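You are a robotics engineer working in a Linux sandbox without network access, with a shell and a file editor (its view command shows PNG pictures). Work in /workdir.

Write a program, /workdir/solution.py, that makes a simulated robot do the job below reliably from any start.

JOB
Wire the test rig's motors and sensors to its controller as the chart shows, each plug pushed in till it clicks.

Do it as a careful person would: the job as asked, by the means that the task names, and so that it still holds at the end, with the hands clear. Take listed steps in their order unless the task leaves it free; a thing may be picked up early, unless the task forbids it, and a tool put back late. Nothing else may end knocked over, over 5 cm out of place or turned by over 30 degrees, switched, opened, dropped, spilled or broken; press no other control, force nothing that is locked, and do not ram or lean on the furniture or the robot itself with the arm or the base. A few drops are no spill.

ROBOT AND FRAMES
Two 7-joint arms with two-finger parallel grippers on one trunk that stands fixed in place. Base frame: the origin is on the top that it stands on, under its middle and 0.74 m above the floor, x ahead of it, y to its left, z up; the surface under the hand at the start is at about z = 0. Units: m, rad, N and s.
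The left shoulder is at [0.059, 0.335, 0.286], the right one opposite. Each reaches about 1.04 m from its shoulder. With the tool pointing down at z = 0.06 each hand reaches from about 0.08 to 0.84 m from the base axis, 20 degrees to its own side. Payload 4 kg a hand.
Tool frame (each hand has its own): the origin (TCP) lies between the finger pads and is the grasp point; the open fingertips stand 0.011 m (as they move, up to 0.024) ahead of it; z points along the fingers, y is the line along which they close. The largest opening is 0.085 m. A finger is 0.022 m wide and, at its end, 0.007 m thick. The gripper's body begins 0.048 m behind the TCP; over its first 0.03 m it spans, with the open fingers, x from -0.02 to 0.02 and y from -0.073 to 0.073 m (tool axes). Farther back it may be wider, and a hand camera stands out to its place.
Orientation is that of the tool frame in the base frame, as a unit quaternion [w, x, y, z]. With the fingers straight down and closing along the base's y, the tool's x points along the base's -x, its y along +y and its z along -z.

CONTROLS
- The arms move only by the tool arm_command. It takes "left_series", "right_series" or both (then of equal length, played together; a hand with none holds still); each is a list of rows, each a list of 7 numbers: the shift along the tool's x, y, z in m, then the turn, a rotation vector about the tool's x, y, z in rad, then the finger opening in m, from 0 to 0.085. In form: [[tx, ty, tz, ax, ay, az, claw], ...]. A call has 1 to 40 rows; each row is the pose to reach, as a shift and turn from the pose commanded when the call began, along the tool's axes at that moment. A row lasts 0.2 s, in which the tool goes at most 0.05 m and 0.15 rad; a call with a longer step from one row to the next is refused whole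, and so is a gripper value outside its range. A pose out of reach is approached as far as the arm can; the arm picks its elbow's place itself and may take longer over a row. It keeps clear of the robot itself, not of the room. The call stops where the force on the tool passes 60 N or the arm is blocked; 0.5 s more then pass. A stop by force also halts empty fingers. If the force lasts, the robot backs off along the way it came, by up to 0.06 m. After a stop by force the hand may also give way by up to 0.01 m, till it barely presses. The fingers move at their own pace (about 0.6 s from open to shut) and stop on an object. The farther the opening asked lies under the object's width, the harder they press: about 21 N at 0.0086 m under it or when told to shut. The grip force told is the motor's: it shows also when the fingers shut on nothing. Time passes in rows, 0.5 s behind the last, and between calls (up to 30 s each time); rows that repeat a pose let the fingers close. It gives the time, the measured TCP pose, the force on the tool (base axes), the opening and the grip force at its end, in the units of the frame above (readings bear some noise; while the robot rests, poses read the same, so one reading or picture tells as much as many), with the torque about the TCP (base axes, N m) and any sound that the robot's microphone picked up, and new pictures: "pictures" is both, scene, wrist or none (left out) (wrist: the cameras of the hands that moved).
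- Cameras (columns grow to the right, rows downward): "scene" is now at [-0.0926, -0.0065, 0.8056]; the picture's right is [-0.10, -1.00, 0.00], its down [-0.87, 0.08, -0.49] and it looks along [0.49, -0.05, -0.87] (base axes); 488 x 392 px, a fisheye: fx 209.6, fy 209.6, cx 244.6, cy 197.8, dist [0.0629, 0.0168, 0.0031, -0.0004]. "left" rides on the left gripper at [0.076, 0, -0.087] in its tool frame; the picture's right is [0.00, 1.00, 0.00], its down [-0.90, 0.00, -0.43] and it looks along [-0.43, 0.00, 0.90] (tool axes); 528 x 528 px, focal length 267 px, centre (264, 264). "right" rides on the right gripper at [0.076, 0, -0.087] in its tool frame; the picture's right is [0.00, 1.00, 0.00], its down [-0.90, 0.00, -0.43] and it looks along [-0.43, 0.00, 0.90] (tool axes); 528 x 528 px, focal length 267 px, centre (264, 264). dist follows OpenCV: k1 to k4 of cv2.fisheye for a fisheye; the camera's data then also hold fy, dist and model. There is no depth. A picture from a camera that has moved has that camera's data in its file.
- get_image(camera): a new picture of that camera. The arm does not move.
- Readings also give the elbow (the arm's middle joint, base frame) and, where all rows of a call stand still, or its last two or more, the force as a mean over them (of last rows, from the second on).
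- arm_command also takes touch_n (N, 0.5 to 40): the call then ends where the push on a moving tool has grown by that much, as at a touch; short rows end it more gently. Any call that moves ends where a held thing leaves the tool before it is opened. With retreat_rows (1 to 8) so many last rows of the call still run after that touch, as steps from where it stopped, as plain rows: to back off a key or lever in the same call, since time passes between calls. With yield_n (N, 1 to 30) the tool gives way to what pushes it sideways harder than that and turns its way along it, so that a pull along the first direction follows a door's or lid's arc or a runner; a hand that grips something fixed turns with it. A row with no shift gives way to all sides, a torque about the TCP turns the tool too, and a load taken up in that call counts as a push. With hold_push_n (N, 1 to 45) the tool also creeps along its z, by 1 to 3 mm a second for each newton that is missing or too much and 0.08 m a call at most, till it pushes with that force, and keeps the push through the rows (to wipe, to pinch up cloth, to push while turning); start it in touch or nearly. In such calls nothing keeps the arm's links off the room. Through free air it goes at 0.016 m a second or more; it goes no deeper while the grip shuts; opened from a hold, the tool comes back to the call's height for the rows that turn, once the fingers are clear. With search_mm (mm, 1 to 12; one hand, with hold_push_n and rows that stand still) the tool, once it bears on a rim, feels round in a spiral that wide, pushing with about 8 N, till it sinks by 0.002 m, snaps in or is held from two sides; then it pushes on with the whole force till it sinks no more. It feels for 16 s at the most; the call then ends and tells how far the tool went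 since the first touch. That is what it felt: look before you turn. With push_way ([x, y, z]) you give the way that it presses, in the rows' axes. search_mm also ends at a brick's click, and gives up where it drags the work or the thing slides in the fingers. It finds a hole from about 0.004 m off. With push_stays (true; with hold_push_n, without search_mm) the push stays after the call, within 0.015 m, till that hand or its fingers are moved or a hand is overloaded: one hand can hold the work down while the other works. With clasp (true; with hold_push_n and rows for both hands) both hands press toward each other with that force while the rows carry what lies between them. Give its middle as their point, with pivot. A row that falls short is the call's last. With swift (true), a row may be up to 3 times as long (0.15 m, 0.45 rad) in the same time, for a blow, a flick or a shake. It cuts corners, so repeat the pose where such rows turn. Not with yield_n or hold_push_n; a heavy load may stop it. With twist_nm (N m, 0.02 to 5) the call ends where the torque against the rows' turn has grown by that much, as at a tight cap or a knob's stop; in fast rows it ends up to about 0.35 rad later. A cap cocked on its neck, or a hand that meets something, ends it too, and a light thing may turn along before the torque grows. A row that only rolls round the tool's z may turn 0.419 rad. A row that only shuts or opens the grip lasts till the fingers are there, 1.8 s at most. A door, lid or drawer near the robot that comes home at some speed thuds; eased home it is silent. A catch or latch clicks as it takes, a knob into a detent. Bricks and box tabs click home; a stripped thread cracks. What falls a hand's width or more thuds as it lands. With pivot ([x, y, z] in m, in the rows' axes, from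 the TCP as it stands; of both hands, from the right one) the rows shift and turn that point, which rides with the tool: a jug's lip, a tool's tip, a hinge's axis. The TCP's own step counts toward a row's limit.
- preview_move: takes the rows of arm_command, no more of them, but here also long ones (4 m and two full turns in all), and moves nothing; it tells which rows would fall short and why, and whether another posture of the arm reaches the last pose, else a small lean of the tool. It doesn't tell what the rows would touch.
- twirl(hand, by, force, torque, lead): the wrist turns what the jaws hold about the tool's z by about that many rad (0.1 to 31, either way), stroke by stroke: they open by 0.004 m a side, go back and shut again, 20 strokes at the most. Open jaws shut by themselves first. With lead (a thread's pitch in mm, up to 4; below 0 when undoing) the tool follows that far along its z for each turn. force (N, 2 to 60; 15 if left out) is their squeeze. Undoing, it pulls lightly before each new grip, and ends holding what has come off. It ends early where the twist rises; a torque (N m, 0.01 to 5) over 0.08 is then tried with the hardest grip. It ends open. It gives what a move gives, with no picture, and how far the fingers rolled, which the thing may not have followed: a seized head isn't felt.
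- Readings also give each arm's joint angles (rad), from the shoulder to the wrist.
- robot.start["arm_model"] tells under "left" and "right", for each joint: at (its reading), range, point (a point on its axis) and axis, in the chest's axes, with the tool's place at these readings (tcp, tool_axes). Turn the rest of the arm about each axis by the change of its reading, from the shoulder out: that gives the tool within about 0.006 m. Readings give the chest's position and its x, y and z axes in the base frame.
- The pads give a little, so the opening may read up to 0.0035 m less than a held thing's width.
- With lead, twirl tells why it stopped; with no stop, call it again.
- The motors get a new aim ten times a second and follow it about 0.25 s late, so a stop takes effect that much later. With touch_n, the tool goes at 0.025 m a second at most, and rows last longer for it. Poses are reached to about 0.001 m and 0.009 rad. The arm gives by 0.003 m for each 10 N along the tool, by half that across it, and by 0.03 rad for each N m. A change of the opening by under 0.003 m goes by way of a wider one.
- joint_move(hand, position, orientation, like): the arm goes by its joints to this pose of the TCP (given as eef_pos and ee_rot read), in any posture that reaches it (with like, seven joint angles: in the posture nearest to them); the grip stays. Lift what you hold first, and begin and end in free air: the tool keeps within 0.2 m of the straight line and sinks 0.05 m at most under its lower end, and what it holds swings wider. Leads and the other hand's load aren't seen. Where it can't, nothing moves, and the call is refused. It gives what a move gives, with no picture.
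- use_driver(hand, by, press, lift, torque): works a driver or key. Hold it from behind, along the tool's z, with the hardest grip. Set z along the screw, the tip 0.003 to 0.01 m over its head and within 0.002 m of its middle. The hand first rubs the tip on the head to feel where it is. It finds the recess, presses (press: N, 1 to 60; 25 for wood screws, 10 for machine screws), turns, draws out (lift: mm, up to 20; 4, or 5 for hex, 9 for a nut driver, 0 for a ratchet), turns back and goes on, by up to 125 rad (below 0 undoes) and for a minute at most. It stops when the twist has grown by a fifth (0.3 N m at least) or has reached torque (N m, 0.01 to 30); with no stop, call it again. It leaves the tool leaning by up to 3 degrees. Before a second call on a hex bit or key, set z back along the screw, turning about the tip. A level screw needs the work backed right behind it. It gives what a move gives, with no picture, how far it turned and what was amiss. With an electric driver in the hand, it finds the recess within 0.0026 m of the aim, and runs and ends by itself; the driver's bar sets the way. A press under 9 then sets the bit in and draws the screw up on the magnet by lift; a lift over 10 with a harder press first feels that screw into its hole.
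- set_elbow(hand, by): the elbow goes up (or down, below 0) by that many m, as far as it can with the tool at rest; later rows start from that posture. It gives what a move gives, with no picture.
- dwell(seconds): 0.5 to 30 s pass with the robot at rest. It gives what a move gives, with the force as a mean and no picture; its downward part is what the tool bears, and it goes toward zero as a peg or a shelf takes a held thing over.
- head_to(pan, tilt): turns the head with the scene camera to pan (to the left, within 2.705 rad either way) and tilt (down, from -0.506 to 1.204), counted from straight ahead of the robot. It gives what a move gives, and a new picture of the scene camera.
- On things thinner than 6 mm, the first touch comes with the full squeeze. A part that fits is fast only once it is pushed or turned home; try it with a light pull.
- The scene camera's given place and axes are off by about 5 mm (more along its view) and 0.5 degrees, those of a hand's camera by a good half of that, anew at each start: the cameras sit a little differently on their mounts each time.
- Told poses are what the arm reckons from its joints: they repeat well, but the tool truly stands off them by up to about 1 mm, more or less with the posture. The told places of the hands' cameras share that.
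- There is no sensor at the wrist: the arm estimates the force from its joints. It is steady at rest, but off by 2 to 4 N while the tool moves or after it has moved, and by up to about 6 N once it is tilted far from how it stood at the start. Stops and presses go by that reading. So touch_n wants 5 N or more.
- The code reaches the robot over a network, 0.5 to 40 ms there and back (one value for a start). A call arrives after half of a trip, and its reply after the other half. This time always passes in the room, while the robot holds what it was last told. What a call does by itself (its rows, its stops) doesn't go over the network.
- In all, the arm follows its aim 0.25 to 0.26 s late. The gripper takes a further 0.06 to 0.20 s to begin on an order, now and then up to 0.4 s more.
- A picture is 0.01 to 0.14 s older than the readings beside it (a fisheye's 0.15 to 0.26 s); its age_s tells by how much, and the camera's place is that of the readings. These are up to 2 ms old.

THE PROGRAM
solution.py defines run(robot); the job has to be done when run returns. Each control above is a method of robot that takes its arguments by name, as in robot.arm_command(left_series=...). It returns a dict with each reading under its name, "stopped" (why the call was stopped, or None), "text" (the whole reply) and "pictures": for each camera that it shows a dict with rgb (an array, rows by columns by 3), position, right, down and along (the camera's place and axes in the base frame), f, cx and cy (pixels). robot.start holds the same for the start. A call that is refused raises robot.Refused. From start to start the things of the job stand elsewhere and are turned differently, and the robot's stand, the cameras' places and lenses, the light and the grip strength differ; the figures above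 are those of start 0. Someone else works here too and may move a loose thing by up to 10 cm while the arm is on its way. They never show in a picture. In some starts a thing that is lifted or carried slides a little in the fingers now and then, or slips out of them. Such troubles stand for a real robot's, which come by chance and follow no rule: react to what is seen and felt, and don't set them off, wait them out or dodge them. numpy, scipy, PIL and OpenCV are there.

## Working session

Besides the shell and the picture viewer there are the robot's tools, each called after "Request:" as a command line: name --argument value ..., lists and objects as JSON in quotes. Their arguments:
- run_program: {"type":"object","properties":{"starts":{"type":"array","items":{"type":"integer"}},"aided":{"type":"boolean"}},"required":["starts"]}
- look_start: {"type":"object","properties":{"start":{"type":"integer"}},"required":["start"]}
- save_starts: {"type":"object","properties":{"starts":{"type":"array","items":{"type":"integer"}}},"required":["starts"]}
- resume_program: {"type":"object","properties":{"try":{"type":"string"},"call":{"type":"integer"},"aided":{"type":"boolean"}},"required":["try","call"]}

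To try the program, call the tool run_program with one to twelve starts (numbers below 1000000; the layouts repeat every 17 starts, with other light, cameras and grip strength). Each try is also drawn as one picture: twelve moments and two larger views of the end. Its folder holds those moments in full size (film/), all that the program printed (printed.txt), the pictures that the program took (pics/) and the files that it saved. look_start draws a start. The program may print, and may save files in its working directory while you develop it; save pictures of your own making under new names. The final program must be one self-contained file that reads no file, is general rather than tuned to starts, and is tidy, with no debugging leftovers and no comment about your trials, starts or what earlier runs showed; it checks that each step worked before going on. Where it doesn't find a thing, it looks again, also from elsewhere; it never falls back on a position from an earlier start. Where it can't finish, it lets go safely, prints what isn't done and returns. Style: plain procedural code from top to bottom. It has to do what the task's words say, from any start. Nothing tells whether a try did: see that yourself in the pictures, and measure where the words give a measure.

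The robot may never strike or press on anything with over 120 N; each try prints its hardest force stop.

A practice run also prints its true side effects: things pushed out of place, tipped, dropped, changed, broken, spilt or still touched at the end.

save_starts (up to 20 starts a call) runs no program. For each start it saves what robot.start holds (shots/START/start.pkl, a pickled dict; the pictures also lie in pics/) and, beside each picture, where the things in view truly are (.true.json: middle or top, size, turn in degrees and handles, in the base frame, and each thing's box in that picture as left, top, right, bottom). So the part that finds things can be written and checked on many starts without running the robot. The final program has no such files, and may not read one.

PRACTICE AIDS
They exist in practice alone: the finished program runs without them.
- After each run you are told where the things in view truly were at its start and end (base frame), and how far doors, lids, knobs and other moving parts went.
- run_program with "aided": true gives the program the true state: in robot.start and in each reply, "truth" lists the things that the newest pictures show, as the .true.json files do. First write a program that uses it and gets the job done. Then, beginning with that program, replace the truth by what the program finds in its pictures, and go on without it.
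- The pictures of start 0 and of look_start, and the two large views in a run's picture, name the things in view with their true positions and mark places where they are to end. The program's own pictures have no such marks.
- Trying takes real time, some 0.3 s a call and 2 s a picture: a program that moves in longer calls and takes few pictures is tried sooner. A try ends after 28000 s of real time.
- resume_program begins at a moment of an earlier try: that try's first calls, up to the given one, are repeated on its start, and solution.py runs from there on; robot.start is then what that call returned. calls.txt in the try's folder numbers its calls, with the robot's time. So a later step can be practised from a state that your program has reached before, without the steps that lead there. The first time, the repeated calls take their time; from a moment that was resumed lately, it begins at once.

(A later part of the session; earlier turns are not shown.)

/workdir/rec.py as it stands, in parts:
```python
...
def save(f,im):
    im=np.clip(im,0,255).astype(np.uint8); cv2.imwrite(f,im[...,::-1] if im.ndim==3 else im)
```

Request:
run_program --starts '[300,301,302,303,304,305,306,307,308,309,310,311]' --aided false

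```text
start 300: the program ran to its end; ended at 621 s after 324 calls; force stops 0; side effects: none; picture: runs/034_start300/film.png
truly, at the start (base frame, m): black lead middle [0.185, -0.141, 0.003]; lead plug middle [0.196, 0.08, 0.007], turned -3.0 degrees; black lead middle [0.245, 0.024, 0.003]; lead plug middle [0.261, 0.245, 0.007], turned -4.0 degrees; black lead middle [0.286, -0.113, 0.003]; lead plug middle [0.276, 0.108, 0.007], turned 3.0 degrees; lead plug middle [0.296, -0.335, 0.007], turned -175.0 degrees; black lead middle [0.303, -0.041, 0.003]; lead plug middle [0.302, 0.18, 0.007], turned 0.0 degrees; lead plug middle [0.304, -0.263, 0.007], turned -179.0 degrees; black lead middle [0.354, -0.034, 0.003]; lead plug middle [0.36, 0.187, 0.007], turned -2.0 degrees; lead plug middle [0.347, -0.256, 0.007], turned 178.0 degrees; test rig middle [0.454, -0.064, 0.043], turned -88.0 degrees; wiring chart middle [0.638, -0.058, 0.133], turned -90.0 degrees; cleaning caddy middle [0.38, 0.435, 0.023], turned -90.0 degrees
truly, at the end (base frame, m): black lead middle [0.298, 0.044, 0.025]; lead plug middle [0.382, -0.033, 0.036], turned -88.0 degrees; black lead middle [0.297, -0.186, 0.016]; lead plug middle [0.383, -0.066, 0.036], turned -88.0 degrees; lead plug middle [0.393, -0.331, 0.036], turned -88.0 degrees; black lead middle [0.284, -0.15, 0.017]; lead plug middle [0.384, -0.099, 0.036], turned -89.0 degrees; lead plug middle [0.388, -0.202, 0.036], turned -88.0 degrees; black lead middle [0.288, 0.011, 0.015]; black lead middle [0.312, -0.146, 0.018]; lead plug middle [0.386, -0.132, 0.036], turned -89.0 degrees; lead plug middle [0.39, -0.266, 0.036], turned -89.0 degrees

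start 301: the program ran to its end; ended at 620 s after 327 calls; force stops 0; side effects: none; picture: runs/034_start301/film.png
truly, at the start (base frame, m): black lead middle [0.169, 0.128, 0.003]; lead plug middle [0.2, 0.347, 0.007], turned -8.0 degrees; lead plug middle [0.137, -0.092, 0.007], turned 172.0 degrees; black lead middle [0.236, 0.218, 0.003]; lead plug middle [0.246, -0.004, 0.007], turned -177.0 degrees; black lead middle [0.246, 0.033, 0.003]; lead plug middle [0.273, 0.253, 0.007], turned -7.0 degrees; lead plug middle [0.219, -0.187, 0.007], turned 173.0 degrees; black lead middle [0.284, 0.054, 0.003]; lead plug middle [0.312, 0.274, 0.007], turned -7.0 degrees; lead plug middle [0.256, -0.166, 0.007], turned 173.0 degrees; black lead middle [0.377, -0.02, 0.003]; lead plug middle [0.34, 0.198, 0.007], turned 10.0 degrees; lead plug middle [0.414, -0.239, 0.007], turned -170.0 degrees; test rig middle [0.448, 0.132, 0.043], turned -88.0 degrees; wiring chart middle [0.64, 0.094, 0.133], turned -90.0 degrees
truly, at the end (base frame, m): black lead middle [0.276, 0.267, 0.017]; lead plug middle [0.389, 0.157, 0.036], turned -85.0 degrees; black lead middle [0.287, 0.026, 0.017]; lead plug middle [0.395, 0.092, 0.036], turned -85.0 degrees; lead plug middle [0.404, -0.01, 0.036], turned -84.0 degrees; black lead middle [0.307, -0.014, 0.016]; lead plug middle [0.392, 0.125, 0.036], turned -85.0 degrees; black lead middle [0.304, 0.189, 0.021]; lead plug middle [0.375, 0.309, 0.036], turned -85.0 degrees; lead plug middle [0.386, 0.19, 0.036], turned -85.0 degrees; black lead middle [0.295, -0.006, 0.019]; lead plug middle [0.398, 0.059, 0.036], turned -85.0 degrees

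start 302: the program ran to its end; ended at 792 s after 424 calls; force stops 0; side effects: none; picture: runs/034_start302/film.png
truly, at the start (base frame, m): black lead middle [0.208, -0.038, 0.003]; lead plug middle [0.215, 0.181, 0.007], turned -4.0 degrees; lead plug middle [0.216, -0.258, 0.007], turned -176.0 degrees; black lead middle [0.191, 0.065, 0.005]; lead plug middle [0.156, 0.283, 0.007], turned 9.0 degrees; lead plug middle [0.238, -0.149, 0.007], turned -157.0 degrees; black lead middle [0.285, 0.091, 0.003]; lead plug middle [0.271, 0.311, 0.007], turned 9.0 degrees; lead plug middle [0.291, -0.13, 0.007], turned -177.0 degrees; black lead middle [0.259, 0.001, 0.003]; lead plug middle [0.245, 0.222, 0.007], turned 10.0 degrees; lead plug middle [0.252, -0.22, 0.007], turned 177.0 degrees; black lead middle [0.337, -0.008, 0.003]; lead plug middle [0.325, 0.213, 0.007], turned 3.0 degrees; lead plug middle [0.35, -0.229, 0.007], turned -177.0 degrees; wiring chart middle [0.629, 0.06, 0.133], turned -89.0 degrees
truly, at the end (base frame, m): black lead middle [0.336, 0.114, 0.039]; lead plug middle [0.38, 0.285, 0.036], turned -83.0 degrees; lead plug middle [0.384, 0.055, 0.036], turned -88.0 degrees; black lead middle [0.304, -0.088, 0.028]; lead plug middle [0.385, 0.023, 0.036], turned 90.0 degrees; lead plug middle [0.387, -0.242, 0.036], turned 89.0 degrees; black lead middle [0.281, 0.113, 0.015]; lead plug middle [0.382, 0.207, 0.036], turned -88.0 degrees; lead plug middle [0.382, 0.088, 0.036], turned -88.0 degrees; black lead middle [0.272, -0.051, 0.018]; lead plug middle [0.385, -0.011, 0.036], turned -89.0 degrees; lead plug middle [0.387, -0.113, 0.036], turned -89.0 degrees; black lead middle [0.306, -0.057, 0.02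]; lead plug middle [0.386, -0.043, 0.036], turned -90.0 degrees; lead plug middle [0.388, -0.177, 0.036], turned -90.0 degrees

start 303: the program ran to its end; ended at 562 s after 289 calls; force stops 0; side effects: none; picture: runs/034_start303/film.png
truly, at the start (base frame, m): black lead middle [0.155, -0.022, 0.003]; lead plug middle [0.129, 0.198, 0.007], turned 7.0 degrees; black lead middle [0.243, 0.04, 0.003]; lead plug middle [0.248, 0.261, 0.007], turned -1.0 degrees; black lead middle [0.318, -0.141, 0.004]; lead plug middle [0.372, 0.073, 0.007], turned -21.0 degrees; lead plug middle [0.291, -0.36, 0.007], turned 175.0 degrees; black lead middle [0.315, -0.168, 0.003]; lead plug middle [0.31, 0.044, 0.007], turned -18.0 degrees; lead plug middle [0.346, -0.383, 0.007], turned -179.0 degrees; black lead middle [0.347, -0.033, 0.003]; lead plug middle [0.364, 0.187, 0.007], turned -12.0 degrees; lead plug middle [0.325, -0.252, 0.007], turned 169.0 degrees; test rig middle [0.464, 0.003, 0.043], turned -90.0 degrees; wiring chart middle [0.639, -0.031, 0.133], turned -90.0 degrees; cleaning caddy middle [0.38, 0.435, 0.023], turned -90.0 degrees
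truly, at the end (base frame, m): black lead middle [0.296, -0.127, 0.021]; lead plug middle [0.393, 0.003, 0.036], turned -90.0 degrees; lead plug middle [0.395, -0.262, 0.036], turned -90.0 degrees; black lead middle [0.29, 0.15, 0.017]; lead plug middle [0.391, 0.268, 0.036], turned -89.0 degrees; lead plug middle [0.393, 0.036, 0.036], turned -90.0 degrees; black lead middle [0.303, 0.079, 0.016]; lead plug middle [0.392, 0.188, 0.036], turned -89.0 degrees; lead plug middle [0.393, 0.069, 0.036], turned -89.0 degrees; black lead middle [0.283, -0.065, 0.015]; lead plug middle [0.393, -0.03, 0.036], turned -88.0 degrees; lead plug middle [0.394, -0.132, 0.036], turned -90.0 degrees; black lead middle [0.328, -0.072, 0.02]; lead plug middle [0.394, -0.063, 0.036], turned -91.0 degrees; lead plug middle [0.394, -0.197, 0.036], turned -90.0 degrees

start 304: the program ran to its end; ended at 578 s after 301 calls; force stops 0; side effects: none; picture: runs/034_start304/film.png
truly, at the start (base frame, m): black lead middle [0.203, -0.055, 0.003]; lead plug middle [0.211, 0.166, 0.007], turned 0.0 degrees; lead plug middle [0.189, -0.276, 0.007], turned 176.0 degrees; black lead middle [0.227, 0.077, 0.003]; lead plug middle [0.229, 0.299, 0.007], turned -1.0 degrees; lead plug middle [0.223, -0.144, 0.007], turned 179.0 degrees; black lead middle [0.279, -0.011, 0.003]; lead plug middle [0.252, 0.209, 0.007], turned 7.0 degrees; lead plug middle [0.305, -0.231, 0.007], turned -173.0 degrees; black lead middle [0.326, 0.14, 0.003]; lead plug middle [0.349, 0.36, 0.007], turned -6.0 degrees; lead plug middle [0.302, -0.08, 0.007], turned 174.0 degrees; black lead middle [0.341, 0.052, 0.003]; lead plug middle [0.328, 0.273, 0.007], turned 7.0 degrees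; lead plug middle [0.35, -0.169, 0.007], turned -177.0 degrees; test rig middle [0.456, 0.08, 0.043], turned -92.0 degrees
truly, at the end (base frame, m): black lead middle [0.287, 0.236, 0.018]; lead plug middle [0.393, 0.347, 0.036], turned -91.0 degrees; lead plug middle [0.387, 0.115, 0.036], turned -92.0 degrees; black lead middle [0.287, -0.048, 0.017]; lead plug middle [0.386, 0.082, 0.036], turned -92.0 degrees; lead plug middle [0.378, -0.183, 0.036], turned -92.0 degrees; black lead middle [0.267, -0.003, 0.019]; lead plug middle [0.385, 0.048, 0.036], turned -91.0 degrees; lead plug middle [0.381, -0.053, 0.036], turned -94.0 degrees; black lead middle [0.291, 0.181, 0.015]; lead plug middle [0.392, 0.267, 0.036], turned -92.0 degrees; lead plug middle [0.388, 0.147, 0.036], turned -90.0 degrees; black lead middle [0.302, 0.001, 0.018]; lead plug middle [0.384, 0.016, 0.036], turned -93.0 degrees; lead plug middle [0.38, -0.118, 0.036], turned -92.0 degrees

start 305: the program ran to its end; ended at 528 s after 284 calls; force stops 0; side effects: none; picture: runs/034_start305/film.png
truly, at the start (base frame, m): black lead middle [0.177, 0.103, 0.003]; lead plug middle [0.197, 0.324, 0.007], turned -5.0 degrees; lead plug middle [0.157, -0.117, 0.007], turned 175.0 degrees; black lead middle [0.226, 0.033, 0.003]; black lead middle [0.298, -0.067, 0.003]; lead plug middle [0.27, 0.153, 0.007], turned 7.0 degrees; lead plug middle [0.327, -0.286, 0.007], turned -171.0 degrees; black lead middle [0.308, 0.074, 0.004]; lead plug middle [0.292, 0.294, 0.007], turned 3.0 degrees; lead plug middle [0.352, -0.143, 0.007], turned -159.0 degrees; black lead middle [0.333, 0.009, 0.003]; lead plug middle [0.336, 0.231, 0.007], turned -1.0 degrees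; lead plug middle [0.33, -0.212, 0.007], turned -179.0 degrees; test rig middle [0.448, -0.022, 0.043], turned -87.0 degrees; wiring chart middle [0.638, -0.022, 0.133], turned -90.0 degrees; cleaning caddy middle [0.38, 0.485, 0.023], turned -90.0 degrees
truly, at the end (base frame, m): black lead middle [0.267, 0.121, 0.017]; lead plug middle [0.364, 0.239, 0.036], turned -87.0 degrees; lead plug middle [0.376, 0.008, 0.036], turned -88.0 degrees; black lead middle [0.287, -0.163, 0.021]; lead plug middle [0.377, -0.025, 0.036], turned -87.0 degrees; lead plug middle [0.389, -0.29, 0.036], turned -88.0 degrees; black lead middle [0.291, 0.041, 0.017]; lead plug middle [0.369, 0.16, 0.036], turned -87.0 degrees; lead plug middle [0.374, 0.041, 0.036], turned -87.0 degrees; black lead middle [0.303, -0.058, 0.018]; lead plug middle [0.379, -0.058, 0.036], turned -87.0 degrees; lead plug middle [0.383, -0.16, 0.036], turned -87.0 degrees; black lead middle [0.29, -0.123, 0.017]; lead plug middle [0.38, -0.091, 0.036], turned -88.0 degrees; lead plug middle [0.386, -0.225, 0.036], turned -88.0 degrees

start 306: the program ran to its end; ended at 664 s after 338 calls; force stops 0; side effects: none; picture: runs/034_start306/film.png
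truly, at the start (base frame, m): black lead middle [0.16, -0.123, 0.003]; lead plug middle [0.088, 0.084, 0.007], turned 16.0 degrees; lead plug middle [0.186, -0.334, 0.007], turned 171.0 degrees; black lead middle [0.15, 0.027, 0.004]; lead plug middle [0.184, 0.243, 0.007], turned 2.0 degrees; black lead middle [0.217, 0.031, 0.003]; lead plug middle [0.22, 0.253, 0.007], turned -1.0 degrees; lead plug middle [0.216, -0.19, 0.007], turned -180.0 degrees; black lead middle [0.242, -0.035, 0.003]; lead plug middle [0.244, 0.187, 0.007], turned -1.0 degrees; lead plug middle [0.24, -0.256, 0.007], turned 179.0 degrees; black lead middle [0.286, -0.038, 0.003]; lead plug middle [0.281, 0.184, 0.007], turned 1.0 degrees; lead plug middle [0.291, -0.259, 0.007], turned -179.0 degrees; wiring chart middle [0.582, -0.005, 0.133], turned -88.0 degrees; test rig middle [0.401, -0.03, 0.043], turned -92.0 degrees
truly, at the end (base frame, m): black lead middle [0.252, -0.055, 0.023]; lead plug middle [0.33, -0.061, 0.036], turned -91.0 degrees; lead plug middle [0.326, -0.162, 0.036], turned -94.0 degrees; black lead middle [0.24, -0.139, 0.024]; lead plug middle [0.331, -0.027, 0.036], turned -92.0 degrees; lead plug middle [0.323, -0.292, 0.036], turned -93.0 degrees; black lead middle [0.249, 0.091, 0.021]; lead plug middle [0.332, 0.006, 0.036], turned -92.0 degrees; black lead middle [0.23, -0.12, 0.016]; lead plug middle [0.329, -0.093, 0.036], turned -92.0 degrees; lead plug middle [0.326, -0.228, 0.036], turned -92.0 degrees; black lead middle [0.242, 0.053, 0.017]

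start 307: the program ran to its end; ended at 571 s after 303 calls; force stops 0; side effects: none; picture: runs/034_start307/film.png
truly, at the start (base frame, m): black lead middle [0.208, -0.042, 0.003]; lead plug middle [0.206, 0.177, 0.007], turned -5.0 degrees; lead plug middle [0.244, -0.259, 0.007], turned -170.0 degrees; black lead middle [0.231, 0.054, 0.004]; lead plug middle [0.244, 0.274, 0.007], turned 0.0 degrees; lead plug middle [0.186, -0.162, 0.007], turned 161.0 degrees; black lead middle [0.274, -0.02, 0.003]; lead plug middle [0.274, 0.201, 0.007], turned 0.0 degrees; lead plug middle [0.274, -0.241, 0.007], turned -180.0 degrees; black lead middle [0.31, 0.02, 0.003]; lead plug middle [0.31, 0.241, 0.007], turned 0.0 degrees; lead plug middle [0.31, -0.201, 0.007], turned -180.0 degrees; black lead middle [0.351, 0.017, 0.003]; lead plug middle [0.347, 0.238, 0.007], turned 1.0 degrees; lead plug middle [0.354, -0.205, 0.007], turned -179.0 degrees; test rig middle [0.448, 0.023, 0.043], turned -91.0 degrees
truly, at the end (base frame, m): black lead middle [0.276, -0.102, 0.023]; lead plug middle [0.377, 0.025, 0.036], turned -91.0 degrees; lead plug middle [0.371, -0.24, 0.036], turned -92.0 degrees; black lead middle [0.279, 0.176, 0.017]; lead plug middle [0.384, 0.29, 0.036], turned -91.0 degrees; lead plug middle [0.378, 0.059, 0.036], turned -93.0 degrees; black lead middle [0.26, -0.055, 0.017]; lead plug middle [0.377, -0.008, 0.036], turned -92.0 degrees; lead plug middle [0.374, -0.11, 0.036], turned -91.0 degrees; black lead middle [0.273, -0.073, 0.015]; lead plug middle [0.376, -0.04, 0.036], turned -92.0 degrees; lead plug middle [0.372, -0.175, 0.036], turned -92.0 degrees; black lead middle [0.295, 0.098, 0.02]; lead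 plug middle [0.382, 0.21, 0.036], turned -89.0 degrees; lead plug middle [0.379, 0.091, 0.036], turned -91.0 degrees

start 308: the program ran to its end; ended at 659 s after 349 calls; force stops 0; side effects: none; picture: runs/034_start308/film.png
truly, at the start (base frame, m): black lead middle [0.252, -0.086, 0.004]; lead plug middle [0.182, 0.122, 0.007], turned 15.0 degrees; lead plug middle [0.304, -0.298, 0.007], turned -165.0 degrees; black lead middle [0.215, 0.078, 0.003]; lead plug middle [0.208, 0.299, 0.007], turned 4.0 degrees; lead plug middle [0.201, -0.142, 0.007], turned 175.0 degrees; black lead middle [0.28, -0.03, 0.004]; lead plug middle [0.267, 0.187, 0.007], turned 14.0 degrees; lead plug middle [0.235, -0.244, 0.007], turned 161.0 degrees; black lead middle [0.304, 0.005, 0.003]; lead plug middle [0.309, 0.227, 0.007], turned -1.0 degrees; lead plug middle [0.298, -0.216, 0.007], turned 179.0 degrees; black lead middle [0.388, 0.148, 0.003]; lead plug middle [0.428, 0.366, 0.007], turned -11.0 degrees; lead plug middle [0.349, -0.07, 0.007], turned 170.0 degrees; cleaning caddy middle [0.38, 0.535, 0.023], turned -90.0 degrees
truly, at the end (base frame, m): black lead middle [0.295, -0.106, 0.022]; lead plug middle [0.399, 0.01, 0.036], turned -93.0 degrees; lead plug middle [0.382, -0.254, 0.036], turned -94.0 degrees; black lead middle [0.326, 0.13, 0.028]; lead plug middle [0.416, 0.275, 0.036], turned -93.0 degrees; lead plug middle [0.402, 0.043, 0.036], turned -94.0 degrees; black lead middle [0.28, -0.067, 0.016]; lead plug middle [0.397, -0.023, 0.036], turned -93.0 degrees; lead plug middle [0.391, -0.125, 0.036], turned -94.0 degrees; black lead middle [0.294, -0.079, 0.016]; lead plug middle [0.395, -0.055, 0.036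], turned -95.0 degrees; lead plug middle [0.386, -0.19, 0.036], turned -94.0 degrees; black lead middle [0.313, 0.096, 0.019]; lead plug middle [0.411, 0.195, 0.036], turned -93.0 degrees; lead plug middle [0.404, 0.076, 0.036], turned -93.0 degrees

start 309: the program ran to its end; ended at 765 s after 405 calls; force stops 0; side effects: none; picture: runs/034_start309/film.png
truly, at the start (base frame, m): black lead middle [0.166, 0.038, 0.003]; lead plug middle [0.202, 0.256, 0.007], turned -9.0 degrees; lead plug middle [0.13, -0.181, 0.007], turned 171.0 degrees; black lead middle [0.233, 0.103, 0.003]; lead plug middle [0.243, 0.324, 0.007], turned -3.0 degrees; lead plug middle [0.223, -0.119, 0.007], turned 177.0 degrees; black lead middle [0.269, 0.052, 0.003]; lead plug middle [0.277, 0.273, 0.007], turned -2.0 degrees; lead plug middle [0.261, -0.169, 0.007], turned 178.0 degrees; black lead middle [0.333, 0.166, 0.004]; lead plug middle [0.352, 0.386, 0.007], turned -5.0 degrees; lead plug middle [0.316, -0.054, 0.007], turned 175.0 degrees; black lead middle [0.333, 0.009, 0.004]; lead plug middle [0.344, 0.228, 0.007], turned -7.0 degrees; lead plug middle [0.32, -0.212, 0.007], turned 175.0 degrees; wiring chart middle [0.623, 0.017, 0.133], turned -91.0 degrees
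truly, at the end (base frame, m): black lead middle [0.26, 0.163, 0.018]; lead plug middle [0.362, 0.279, 0.036], turned -89.0 degrees; lead plug middle [0.365, 0.047, 0.036], turned -90.0 degrees; black lead middle [0.272, -0.115, 0.018]; lead plug middle [0.365, 0.013, 0.036], turned -89.0 degrees; lead plug middle [0.367, -0.251, 0.036], turned -91.0 degrees; black lead middle [0.278, 0.089, 0.024]; lead plug middle [0.363, 0.199, 0.036], turned -89.0 degrees; lead plug middle [0.365, 0.079, 0.036], turned -89.0 degrees; black lead middle [0.275, -0.022, 0.015]; lead plug middle [0.366, -0.019, 0.036], turned -90.0 degrees; lead plug middle [0.367, -0.122, 0.036], turned -90.0 degrees; black lead middle [0.283, -0.125, 0.02]; lead plug middle [0.366, -0.052, 0.036], turned -89.0 degrees; lead plug middle [0.367, -0.187, 0.036], turned -88.0 degrees

start 310: the program ran to its end; ended at 943 s after 483 calls; force stops 0; side effects: none; picture: runs/034_start310/film.png
truly, at the start (base frame, m): black lead middle [0.136, 0.151, 0.003]; lead plug middle [0.145, -0.07, 0.007], turned -178.0 degrees; black lead middle [0.191, 0.169, 0.003]; lead plug middle [0.192, -0.052, 0.007], turned -180.0 degrees; black lead middle [0.231, 0.056, 0.003]; lead plug middle [0.21, 0.277, 0.007], turned 6.0 degrees; lead plug middle [0.256, -0.164, 0.007], turned -171.0 degrees; black lead middle [0.248, 0.147, 0.003]; lead plug middle [0.269, -0.073, 0.007], turned -170.0 degrees; black lead middle [0.304, 0.088, 0.003]; lead plug middle [0.304, 0.31, 0.007], turned 0.0 degrees; lead plug middle [0.303, -0.133, 0.007], turned 180.0 degrees; cleaning caddy middle [0.33, 0.585, 0.023], turned -90.0 degrees; test rig middle [0.393, 0.102, 0.043], turned -90.0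 degrees; wiring chart middle [0.582, 0.056, 0.133], turned -92.0 degrees; red divider middle [0.28, 0.732, 0.034], turned 0.0 degrees
truly, at the end (base frame, m): black lead middle [0.227, -0.028, 0.018]; lead plug middle [0.323, 0.101, 0.036], turned -90.0 degrees; lead plug middle [0.324, -0.164, 0.036], turned -90.0 degrees; black lead middle [0.222, 0.239, 0.017]; lead plug middle [0.32, 0.366, 0.036], turned -89.0 degrees; lead plug middle [0.323, 0.134, 0.036], turned -90.0 degrees; black lead middle [0.227, 0.07, 0.021]; lead plug middle [0.323, 0.069, 0.036], turned -90.0 degrees; lead plug middle [0.321, -0.032, 0.036], turned -95.0 degrees; black lead middle [0.236, 0.008, 0.015]; lead plug middle [0.323, 0.035, 0.036], turned -90.0 degrees; lead plug middle [0.323, -0.099, 0.036], turned -90.0 degrees; black lead middle [0.248, 0.165, 0.02]; lead plug middle [0.322, 0.286, 0.036], turned -89.0 degrees; lead plug middle [0.322, 0.167, 0.036], turned -89.0 degrees

start 311: the program ran to its end; ended at 651 s after 342 calls; force stops 0; side effects: none; picture: runs/034_start311/film.png
truly, at the start (base frame, m): black lead middle [0.194, 0.157, 0.003]; lead plug middle [0.172, -0.064, 0.007], turned 174.0 degrees; black lead middle [0.257, 0.148, 0.003]; lead plug middle [0.271, 0.37, 0.007], turned -4.0 degrees; lead plug middle [0.244, -0.073, 0.007], turned 177.0 degrees; black lead middle [0.26, 0.046, 0.003]; lead plug middle [0.275, 0.267, 0.007], turned -4.0 degrees; lead plug middle [0.244, -0.175, 0.007], turned 176.0 degrees; black lead middle [0.317, -0.013, 0.003]; lead plug middle [0.319, 0.209, 0.007], turned -1.0 degrees; lead plug middle [0.314, -0.234, 0.007], turned 179.0 degrees; black lead middle [0.347, 0.07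, 0.003]; lead plug middle [0.356, 0.292, 0.007], turned -2.0 degrees; lead plug middle [0.337, -0.151, 0.007], turned 178.0 degrees; test rig middle [0.452, 0.042, 0.043], turned -89.0 degrees; wiring chart middle [0.639, 0.036, 0.133], turned -89.0 degrees
truly, at the end (base frame, m): black lead middle [0.297, 0.155, 0.024]; lead plug middle [0.375, 0.306, 0.036], turned -88.0 degrees; lead plug middle [0.381, 0.073, 0.036], turned -88.0 degrees; black lead middle [0.295, 0.115, 0.02]; lead plug middle [0.377, 0.226, 0.036], turned -89.0 degrees; lead plug middle [0.38, 0.107, 0.036], turned -89.0 degrees; black lead middle [0.288, -0.088, 0.017]; lead plug middle [0.382, 0.041, 0.036], turned -89.0 degrees; lead plug middle [0.387, -0.224, 0.036], turned -89.0 degrees; black lead middle [0.291, -0.089, 0.017]; lead plug middle [0.382, 0.008, 0.036], turned -89.0 degrees; lead plug middle [0.384, -0.094, 0.036], turned -89.0 degrees; black lead middle [0.274, -0.107, 0.016]; lead plug middle [0.383, -0.025, 0.036], turned -88.0 degrees; lead plug middle [0.386, -0.159, 0.036], turned -89.0 degrees
```

```bash
cd /workdir; for d in runs/034*; do echo "== $d: $(cat $d/printed.txt | head -5)"; done; ls runs/034_start300; ls runs/034_start300/film; ls runs/034_start300/pics | tail -5; tail -12 runs/034_start300/calls.txt | cut -c1-250; for d in runs/034*; do echo "$d clicks: $(grep -ci click $d/calls.txt) $(grep -ci click $d/log.txt 2>/dev/null) leant/blocked: $(grep -c -E 'leant|blocked' $d/log.txt 2>/dev/null) thud: $(grep -ci thud $d/log.txt)"; done
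```

```text
== runs/034_start300: 
== runs/034_start301: 
== runs/034_start302: 
== runs/034_start303: 
== runs/034_start304: 
== runs/034_start305: 
== runs/034_start306: 
== runs/034_start307: 
== runs/034_start308: 
== runs/034_start309: 
== runs/034_start310: 
== runs/034_start311: 
calls.txt
film
film.png
pics
printed.txt
solution.py
00_0s.png
01_49s.png
02_79s.png
03_98s.png
04_129s.png
05_173s.png
06_220s.png
07_278s.png
08_350s.png
09_412s.png
10_511s.png
11_621s.png
356_right.png
359_right.json
359_right.png
363_left.json
363_left.png
312 601.1 s arm_command
313 603.2 s arm_command
314 603.2 s get_image
315 604.1 s arm_command
316 606.4 s arm_command
317 606.4 s get_image
318 608.4 s arm_command
319 610.9 s arm_command
320 615.6 s arm_command
321 615.6 s get_image
322 618.4 s arm_command
323 620.9 s arm_command
runs/034_start300 clicks: 0  leant/blocked:  thud: 
runs/034_start301 clicks: 0  leant/blocked:  thud: 
runs/034_start302 clicks: 0  leant/blocked:  thud: 
runs/034_start303 clicks: 0  leant/blocked:  thud: 
runs/034_start304 clicks: 0  leant/blocked:  thud: 
runs/034_start305 clicks: 0  leant/blocked:  thud: 
runs/034_start306 clicks: 0  leant/blocked:  thud: 
runs/034_start307 clicks: 0  leant/blocked:  thud: 
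runs/034_start308 clicks: 0  leant/blocked:  thud: 
runs/034_start309 clicks: 0  leant/blocked:  thud: 
runs/034_start310 clicks: 0  leant/blocked:  thud: 
runs/034_start311 clicks: 0  leant/blocked:  thud: grep: runs/034_start300/log.txt: No such file or directory
grep: runs/034_start301/log.txt: No such file or directory
grep: runs/034_start302/log.txt: No such file or directory
grep: runs/034_start303/log.txt: No such file or directory
grep: runs/034_start304/log.txt: No such file or directory
grep: runs/034_start305/log.txt: No such file or directory
grep: runs/034_start306/log.txt: No such file or directory
grep: runs/034_start307/log.txt: No such file or directory
grep: runs/034_start308/log.txt: No such file or directory
grep: runs/034_start309/log.txt: No such file or directory
grep: runs/034_start310/log.txt: No such file or directory
grep: runs/034_start311/log.txt: No such file or directory
```

View /workdir/runs/034_start300/film.png

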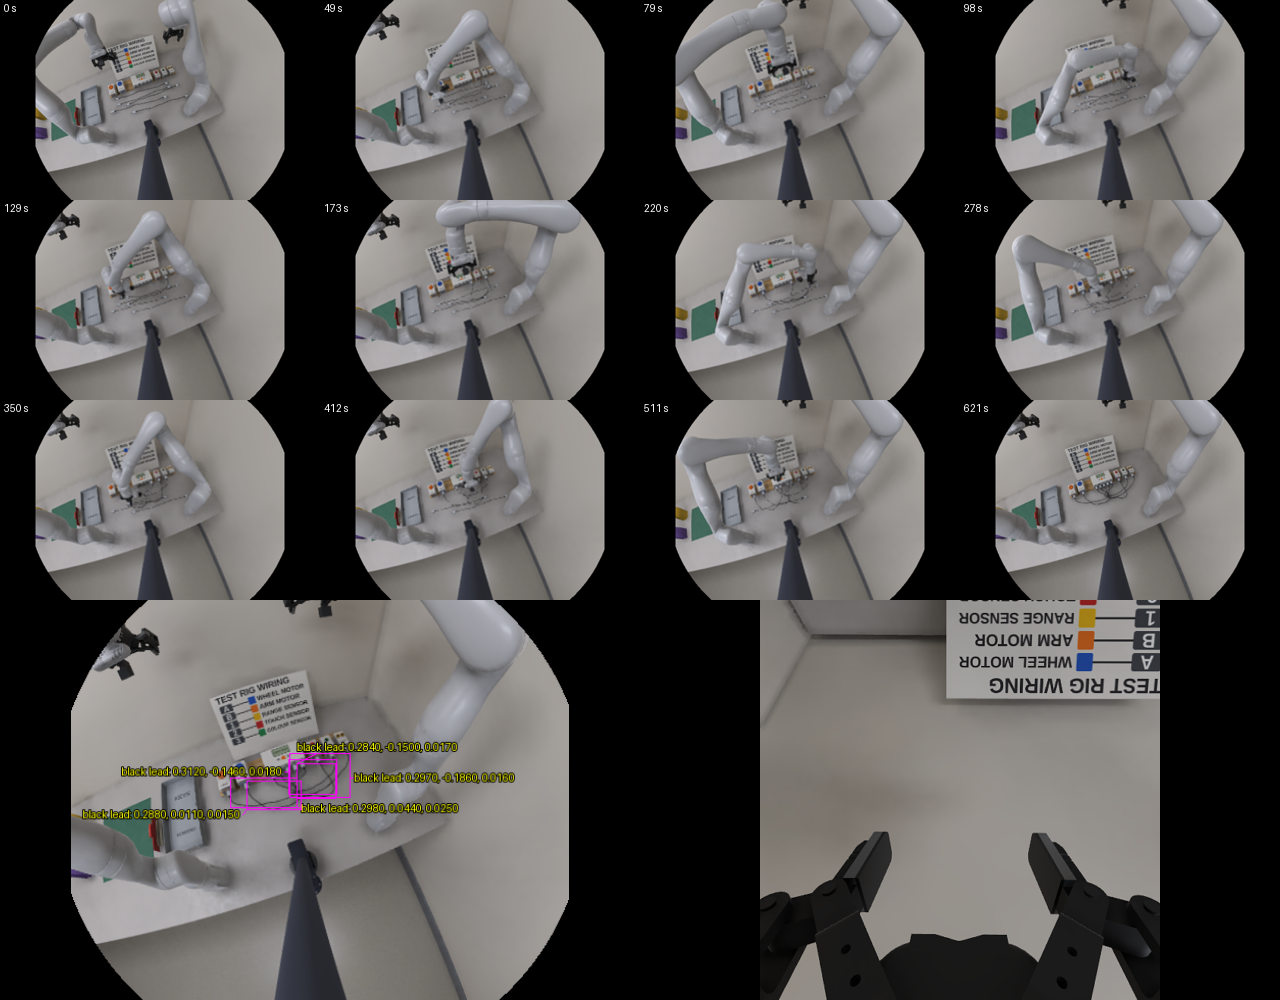

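```bash
cd /workdir; cat > tmp/last.py <<'E'
import sys,glob,os
from PIL import Image, ImageDraw
runs=sys.argv[1:]
W=528
sheet=Image.new('RGB',(W*3,W*len(runs)))
for r,run in enumerate(runs):
    ps=sorted(glob.glob(f'runs/{run}/pics/*.png'))
    ps=[p for p in ps if 'scene' not in p][-3:]
    for c,p in enumerate(ps):
        im=Image.open(p).convert('RGB').rotate(180)
        ImageDraw.Draw(im).text((4,4),run+' '+os.path.basename(p),fill=(255,0,0))
        sheet.paste(im,(c*W,r*W))
sheet.save('tmp/g.png')
E
python3 tmp/last.py 034_start300 034_start301 034_start306; grep -n "def run" -A75 solution.py
```

```text
1675:def run(robot):
1676-    chest = np.array(robot.start["chest position"], float)
1677-    state.clear()
1678-    state.update(robot=robot, last=robot.start, grip={hand: OPEN for hand in HANDS}, mount={hand: CAMERA for hand in HANDS},
1679-                 shoulder={hand: chest + [0.06, 0.333 * SIDE[hand], 0.0] for hand in HANDS},
1680-                 hands=list(HANDS), sockets=[], pairs=[], leads=[], loose=[], dragged={1: [], -1: []}, failures=[],
1681-                 side=1, doubts=0, stuck=0, rolled_way=1, popped=False)
1682-    try:
1683-        ready_hands()
1684-        if prepare():
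1685-            wire()
1686-    except robot.Refused as refusal:
1687-        print("Stopped, as the robot refused a call:", refusal)
1688-    clear_hands()
1689-    report()
```

View /workdir/tmp/g.png

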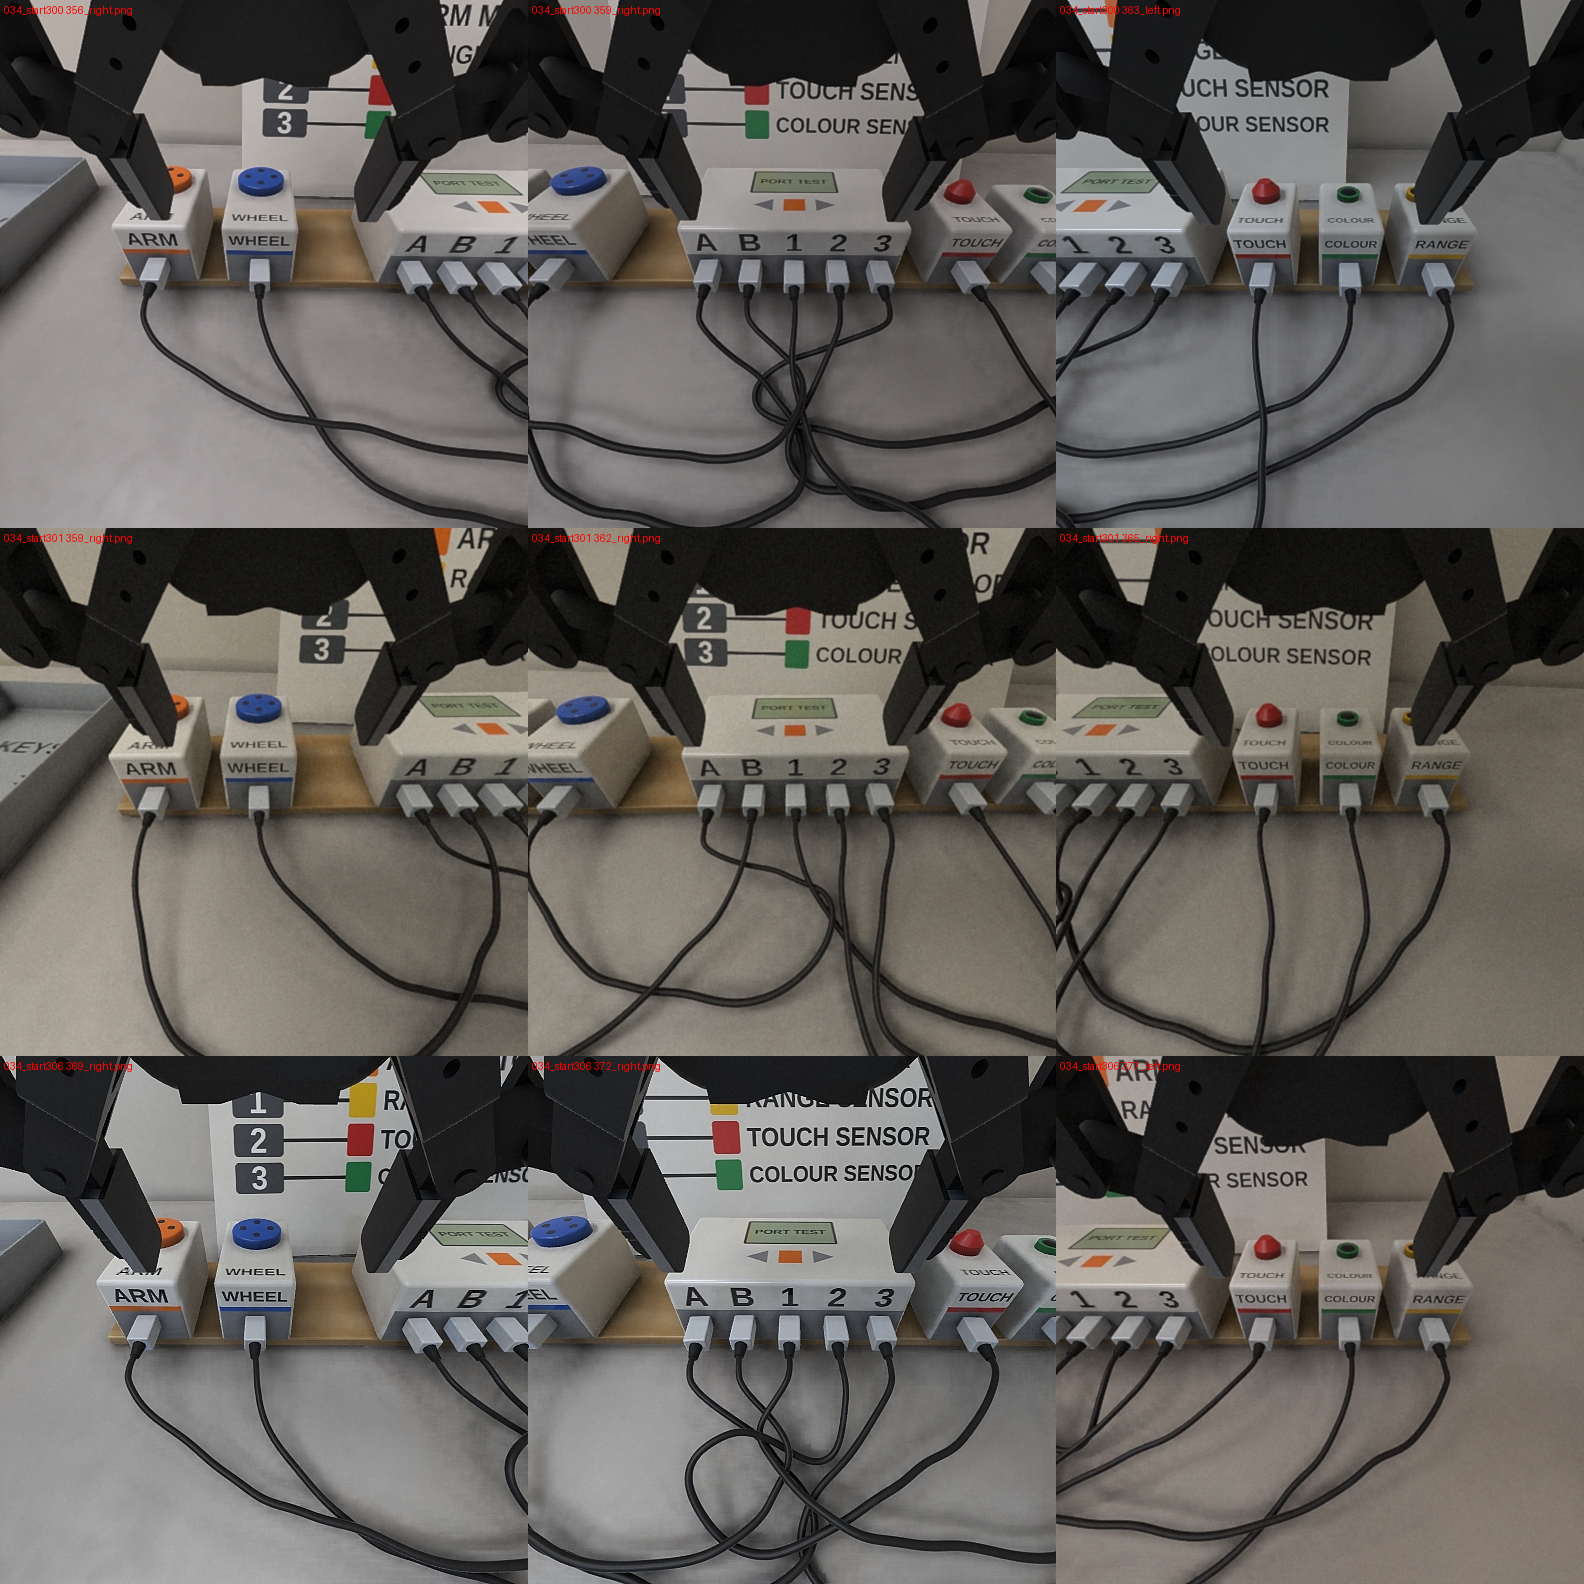

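```bash
cd /workdir; cat > tmp/fin.py <<'E'
import numpy as np
E_={
302:[[(.38,.285),(.384,.055)],[(.385,.023),(.387,-.242)],[(.382,.207),(.382,.088)],[(.385,-.011),(.387,-.113)],[(.386,-.043),(.388,-.177)]],
303:[[(.393,.003),(.395,-.262)],[(.391,.268),(.393,.036)],[(.392,.188),(.393,.069)],[(.393,-.03),(.394,-.132)],[(.394,-.063),(.394,-.197)]],
304:[[(.393,.347),(.387,.115)],[(.386,.082),(.378,-.183)],[(.385,.048),(.381,-.053)],[(.392,.267),(.388,.147)],[(.384,.016),(.38,-.118)]],
305:[[(.364,.239),(.376,.008)],[(.377,-.025),(.389,-.29)],[(.369,.16),(.374,.041)],[(.379,-.058),(.383,-.16)],[(.38,-.091),(.386,-.225)]],
307:[[(.377,.025),(.371,-.24)],[(.384,.29),(.378,.059)],[(.377,-.008),(.374,-.11)],[(.376,-.04),(.372,-.175)],[(.382,.21),(.379,.091)]],
308:[[(.399,.01),(.382,-.254)],[(.416,.275),(.402,.043)],[(.397,-.023),(.391,-.125)],[(.395,-.055),(.386,-.19)],[(.411,.195),(.404,.076)]],
309:[[(.362,.279),(.365,.047)],[(.365,.013),(.367,-.251)],[(.363,.199),(.365,.079)],[(.366,-.019),(.367,-.122)],[(.366,-.052),(.367,-.187)]],
310:[[(.323,.101),(.324,-.164)],[(.32,.366),(.323,.134)],[(.323,.069),(.321,-.032)],[(.323,.035),(.323,-.099)],[(.322,.286),(.322,.167)]],
311:[[(.375,.306),(.381,.073)],[(.377,.226),(.38,.107)],[(.382,.041),(.387,-.224)],[(.382,.008),(.384,-.094)],[(.383,-.025),(.386,-.159)]]}
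N=['ARM','WHEEL','A','B','1','2','3','TOUCH','COLOUR','RANGE']
for s,L in E_.items():
    P=np.array(L).reshape(-1,2); o=np.argsort(-P[:,1]); name={int(i):N[k] for k,i in enumerate(o)}
    a=np.polyfit(P[:,1],P[:,0],1); r=(P[:,0]-np.polyval(a,P[:,1]))*1000
    print(s,sorted('-'.join(sorted((name[2*i],name[2*i+1]),key=len)) for i in range(5)),'res %.1f..%.1f'%(r.min(),r.max()))
E
python3 tmp/fin.py
cat > tmp/sheet.py <<'E'
import sys,glob,os
from PIL import Image, ImageDraw
run=sys.argv[1]; W=int(sys.argv[2]); cols=int(sys.argv[3]); a=int(sys.argv[4]); b=int(sys.argv[5])
ps=[p for p in sorted(glob.glob(f'runs/{run}/pics/*.png')) if 'scene' not in p and a<=int(os.path.basename(p)[:3])<=b]
rows=(len(ps)+cols-1)//cols
sheet=Image.new('RGB',(W*cols,W*rows))
for i,p in enumerate(ps):
    im=Image.open(p).convert('RGB').rotate(180).resize((W,W),Image.LANCZOS)
    ImageDraw.Draw(im).text((4,4),os.path.basename(p)[:5],fill=(255,255,0))
    sheet.paste(im,(i%cols*W,i//cols*W))
sheet.save(sys.argv[6]); print(len(ps))
E
for s in 300 301 302 303 304 305 306 307 308 309 310 311; do echo $s $(ls runs/034_start$s/pics/*.png | wc -l); done
python3 tmp/last.py 034_start302 034_start310 034_start309
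grep -n -i "click" solution.py | head -30; sed -n '/^def wire/,/^def run/p' solution.py
```

```text
302 ['1-RANGE', '2-TOUCH', '3-COLOUR', 'A-WHEEL', 'B-ARM'] res -1.4..0.6
303 ['1-RANGE', '2-TOUCH', '3-COLOUR', 'A-WHEEL', 'B-ARM'] res -0.4..0.5
304 ['1-RANGE', '2-TOUCH', '3-COLOUR', 'A-WHEEL', 'B-ARM'] res -0.8..0.6
305 ['1-RANGE', '2-TOUCH', '3-COLOUR', 'A-WHEEL', 'B-ARM'] res -0.9..0.5
307 ['1-RANGE', '2-TOUCH', '3-COLOUR', 'A-WHEEL', 'B-ARM'] res -0.4..0.5
308 ['1-RANGE', '2-TOUCH', '3-COLOUR', 'A-WHEEL', 'B-ARM'] res -0.4..0.6
309 ['1-RANGE', '2-TOUCH', '3-COLOUR', 'A-WHEEL', 'B-ARM'] res -0.8..0.5
310 ['1-RANGE', '2-TOUCH', '3-COLOUR', 'A-WHEEL', 'B-ARM'] res -2.0..0.8
311 ['1-RANGE', '2-TOUCH', '3-COLOUR', 'A-WHEEL', 'B-ARM'] res -0.4..0.6
300 64
301 64
302 85
303 58
304 58
305 56
306 68
307 58
308 69
309 81
310 92
311 63
1292:    """A short press past the seat and back to it, too brief to shove the rig. Tell whether the latch clicked."""
1301:    """Press the held plug till it clicks, feeling for the socket's middle where it doesn't slide in freely."""
1378:    """Carry the held plug to its socket and push it in till it clicks. If it doesn't, aim anew; last of all, grip it anew."""
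1386:    clicked = aimed and push_in(hand, aimed, socket)
1387:    if not clicked and holds_plug(hand):
1390:        clicked = aimed and push_in(hand, aimed, socket)
1391:    if holds_plug(hand) and not (clicked or aimed and short_of(hand, aimed, socket) < 0.005):
1395:    return clicked or not any(each is socket for each, _ in empty_sockets([socket["left"]])) and press_again(socket)
1455:    """Grip a plug that stands in its socket and press it. Tell whether it clicked; if it never has, lay it down."""
1461:            clicked = gap(hand) > 0.014 and (press(hand, hold, socket, 0.007) or loose and press_home(hand, hold, socket, False))
1462:            if clicked or socket["filled"]:
1466:            return clicked
def wire():
    """Insert or shift one plug after another, till all sockets are seen to be filled or nothing helps."""
    plan = None
    for _ in range(90):
        if state["popped"] or all_filled() or state["stuck"] % 6 == 5:
            inspect_sockets()
        if all_filled() or state["stuck"] > 24:
            return
        scene = survey_table()
        if scene and plan and wrong_plug(scene, plan):
            undo(plan)
            state["stuck"] += 3
            continue
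        plan = scene and choose_plan(scene, list_tasks(scene))
        if plan is None:
            state["stuck"] += 3
            continue
        (plan["anchor"] or plan["socket"])["known"] = plan["known"]
        failed = carry_out(scene, plan)
        state.update(stuck=state["stuck"] + 1, doubts=state["doubts"] + (not plan["certain"]),
                     loose=[plug for plug in scene["plugs"] if not (plug is plan["plug"] and plan["socket"]["filled"])])
        if failed:
            state["failures"].append((plan["held"]["at"], failed))
        elif plan["socket"]["filled"]:
            state.update(stuck=0, doubts=0)
            if plan["anchor"]:
                plan["anchor"]["known"] = plan["socket"]["known"] = []
                state["side"] = 1 if plan["anchor"]["left"] + plan["socket"]["left"] > 0 else -1


def clear_hands():
    """Set down whatever a hand still holds, and park both hands."""
    for hand in HANDS:
        if state["grip"][hand] == 0.0:
            position, axes = pose(hand)
            put_down(hand, position * [1, 1, 0] + (TIP + GRIPS["body"]["z"]) * UP, axes, RELEASE_GAP)
        park(hand)


def report():
    if not state["pairs"]:
        print("Not done: the rig's sockets and the chart could not be read.")
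    for number, pair in enumerate(state["pairs"], 1):
        if not all(socket["filled"] for socket in pair):
            print(f"Not done: the lead for row {number} of the chart is not plugged in at both ends.")


def run(robot):
```

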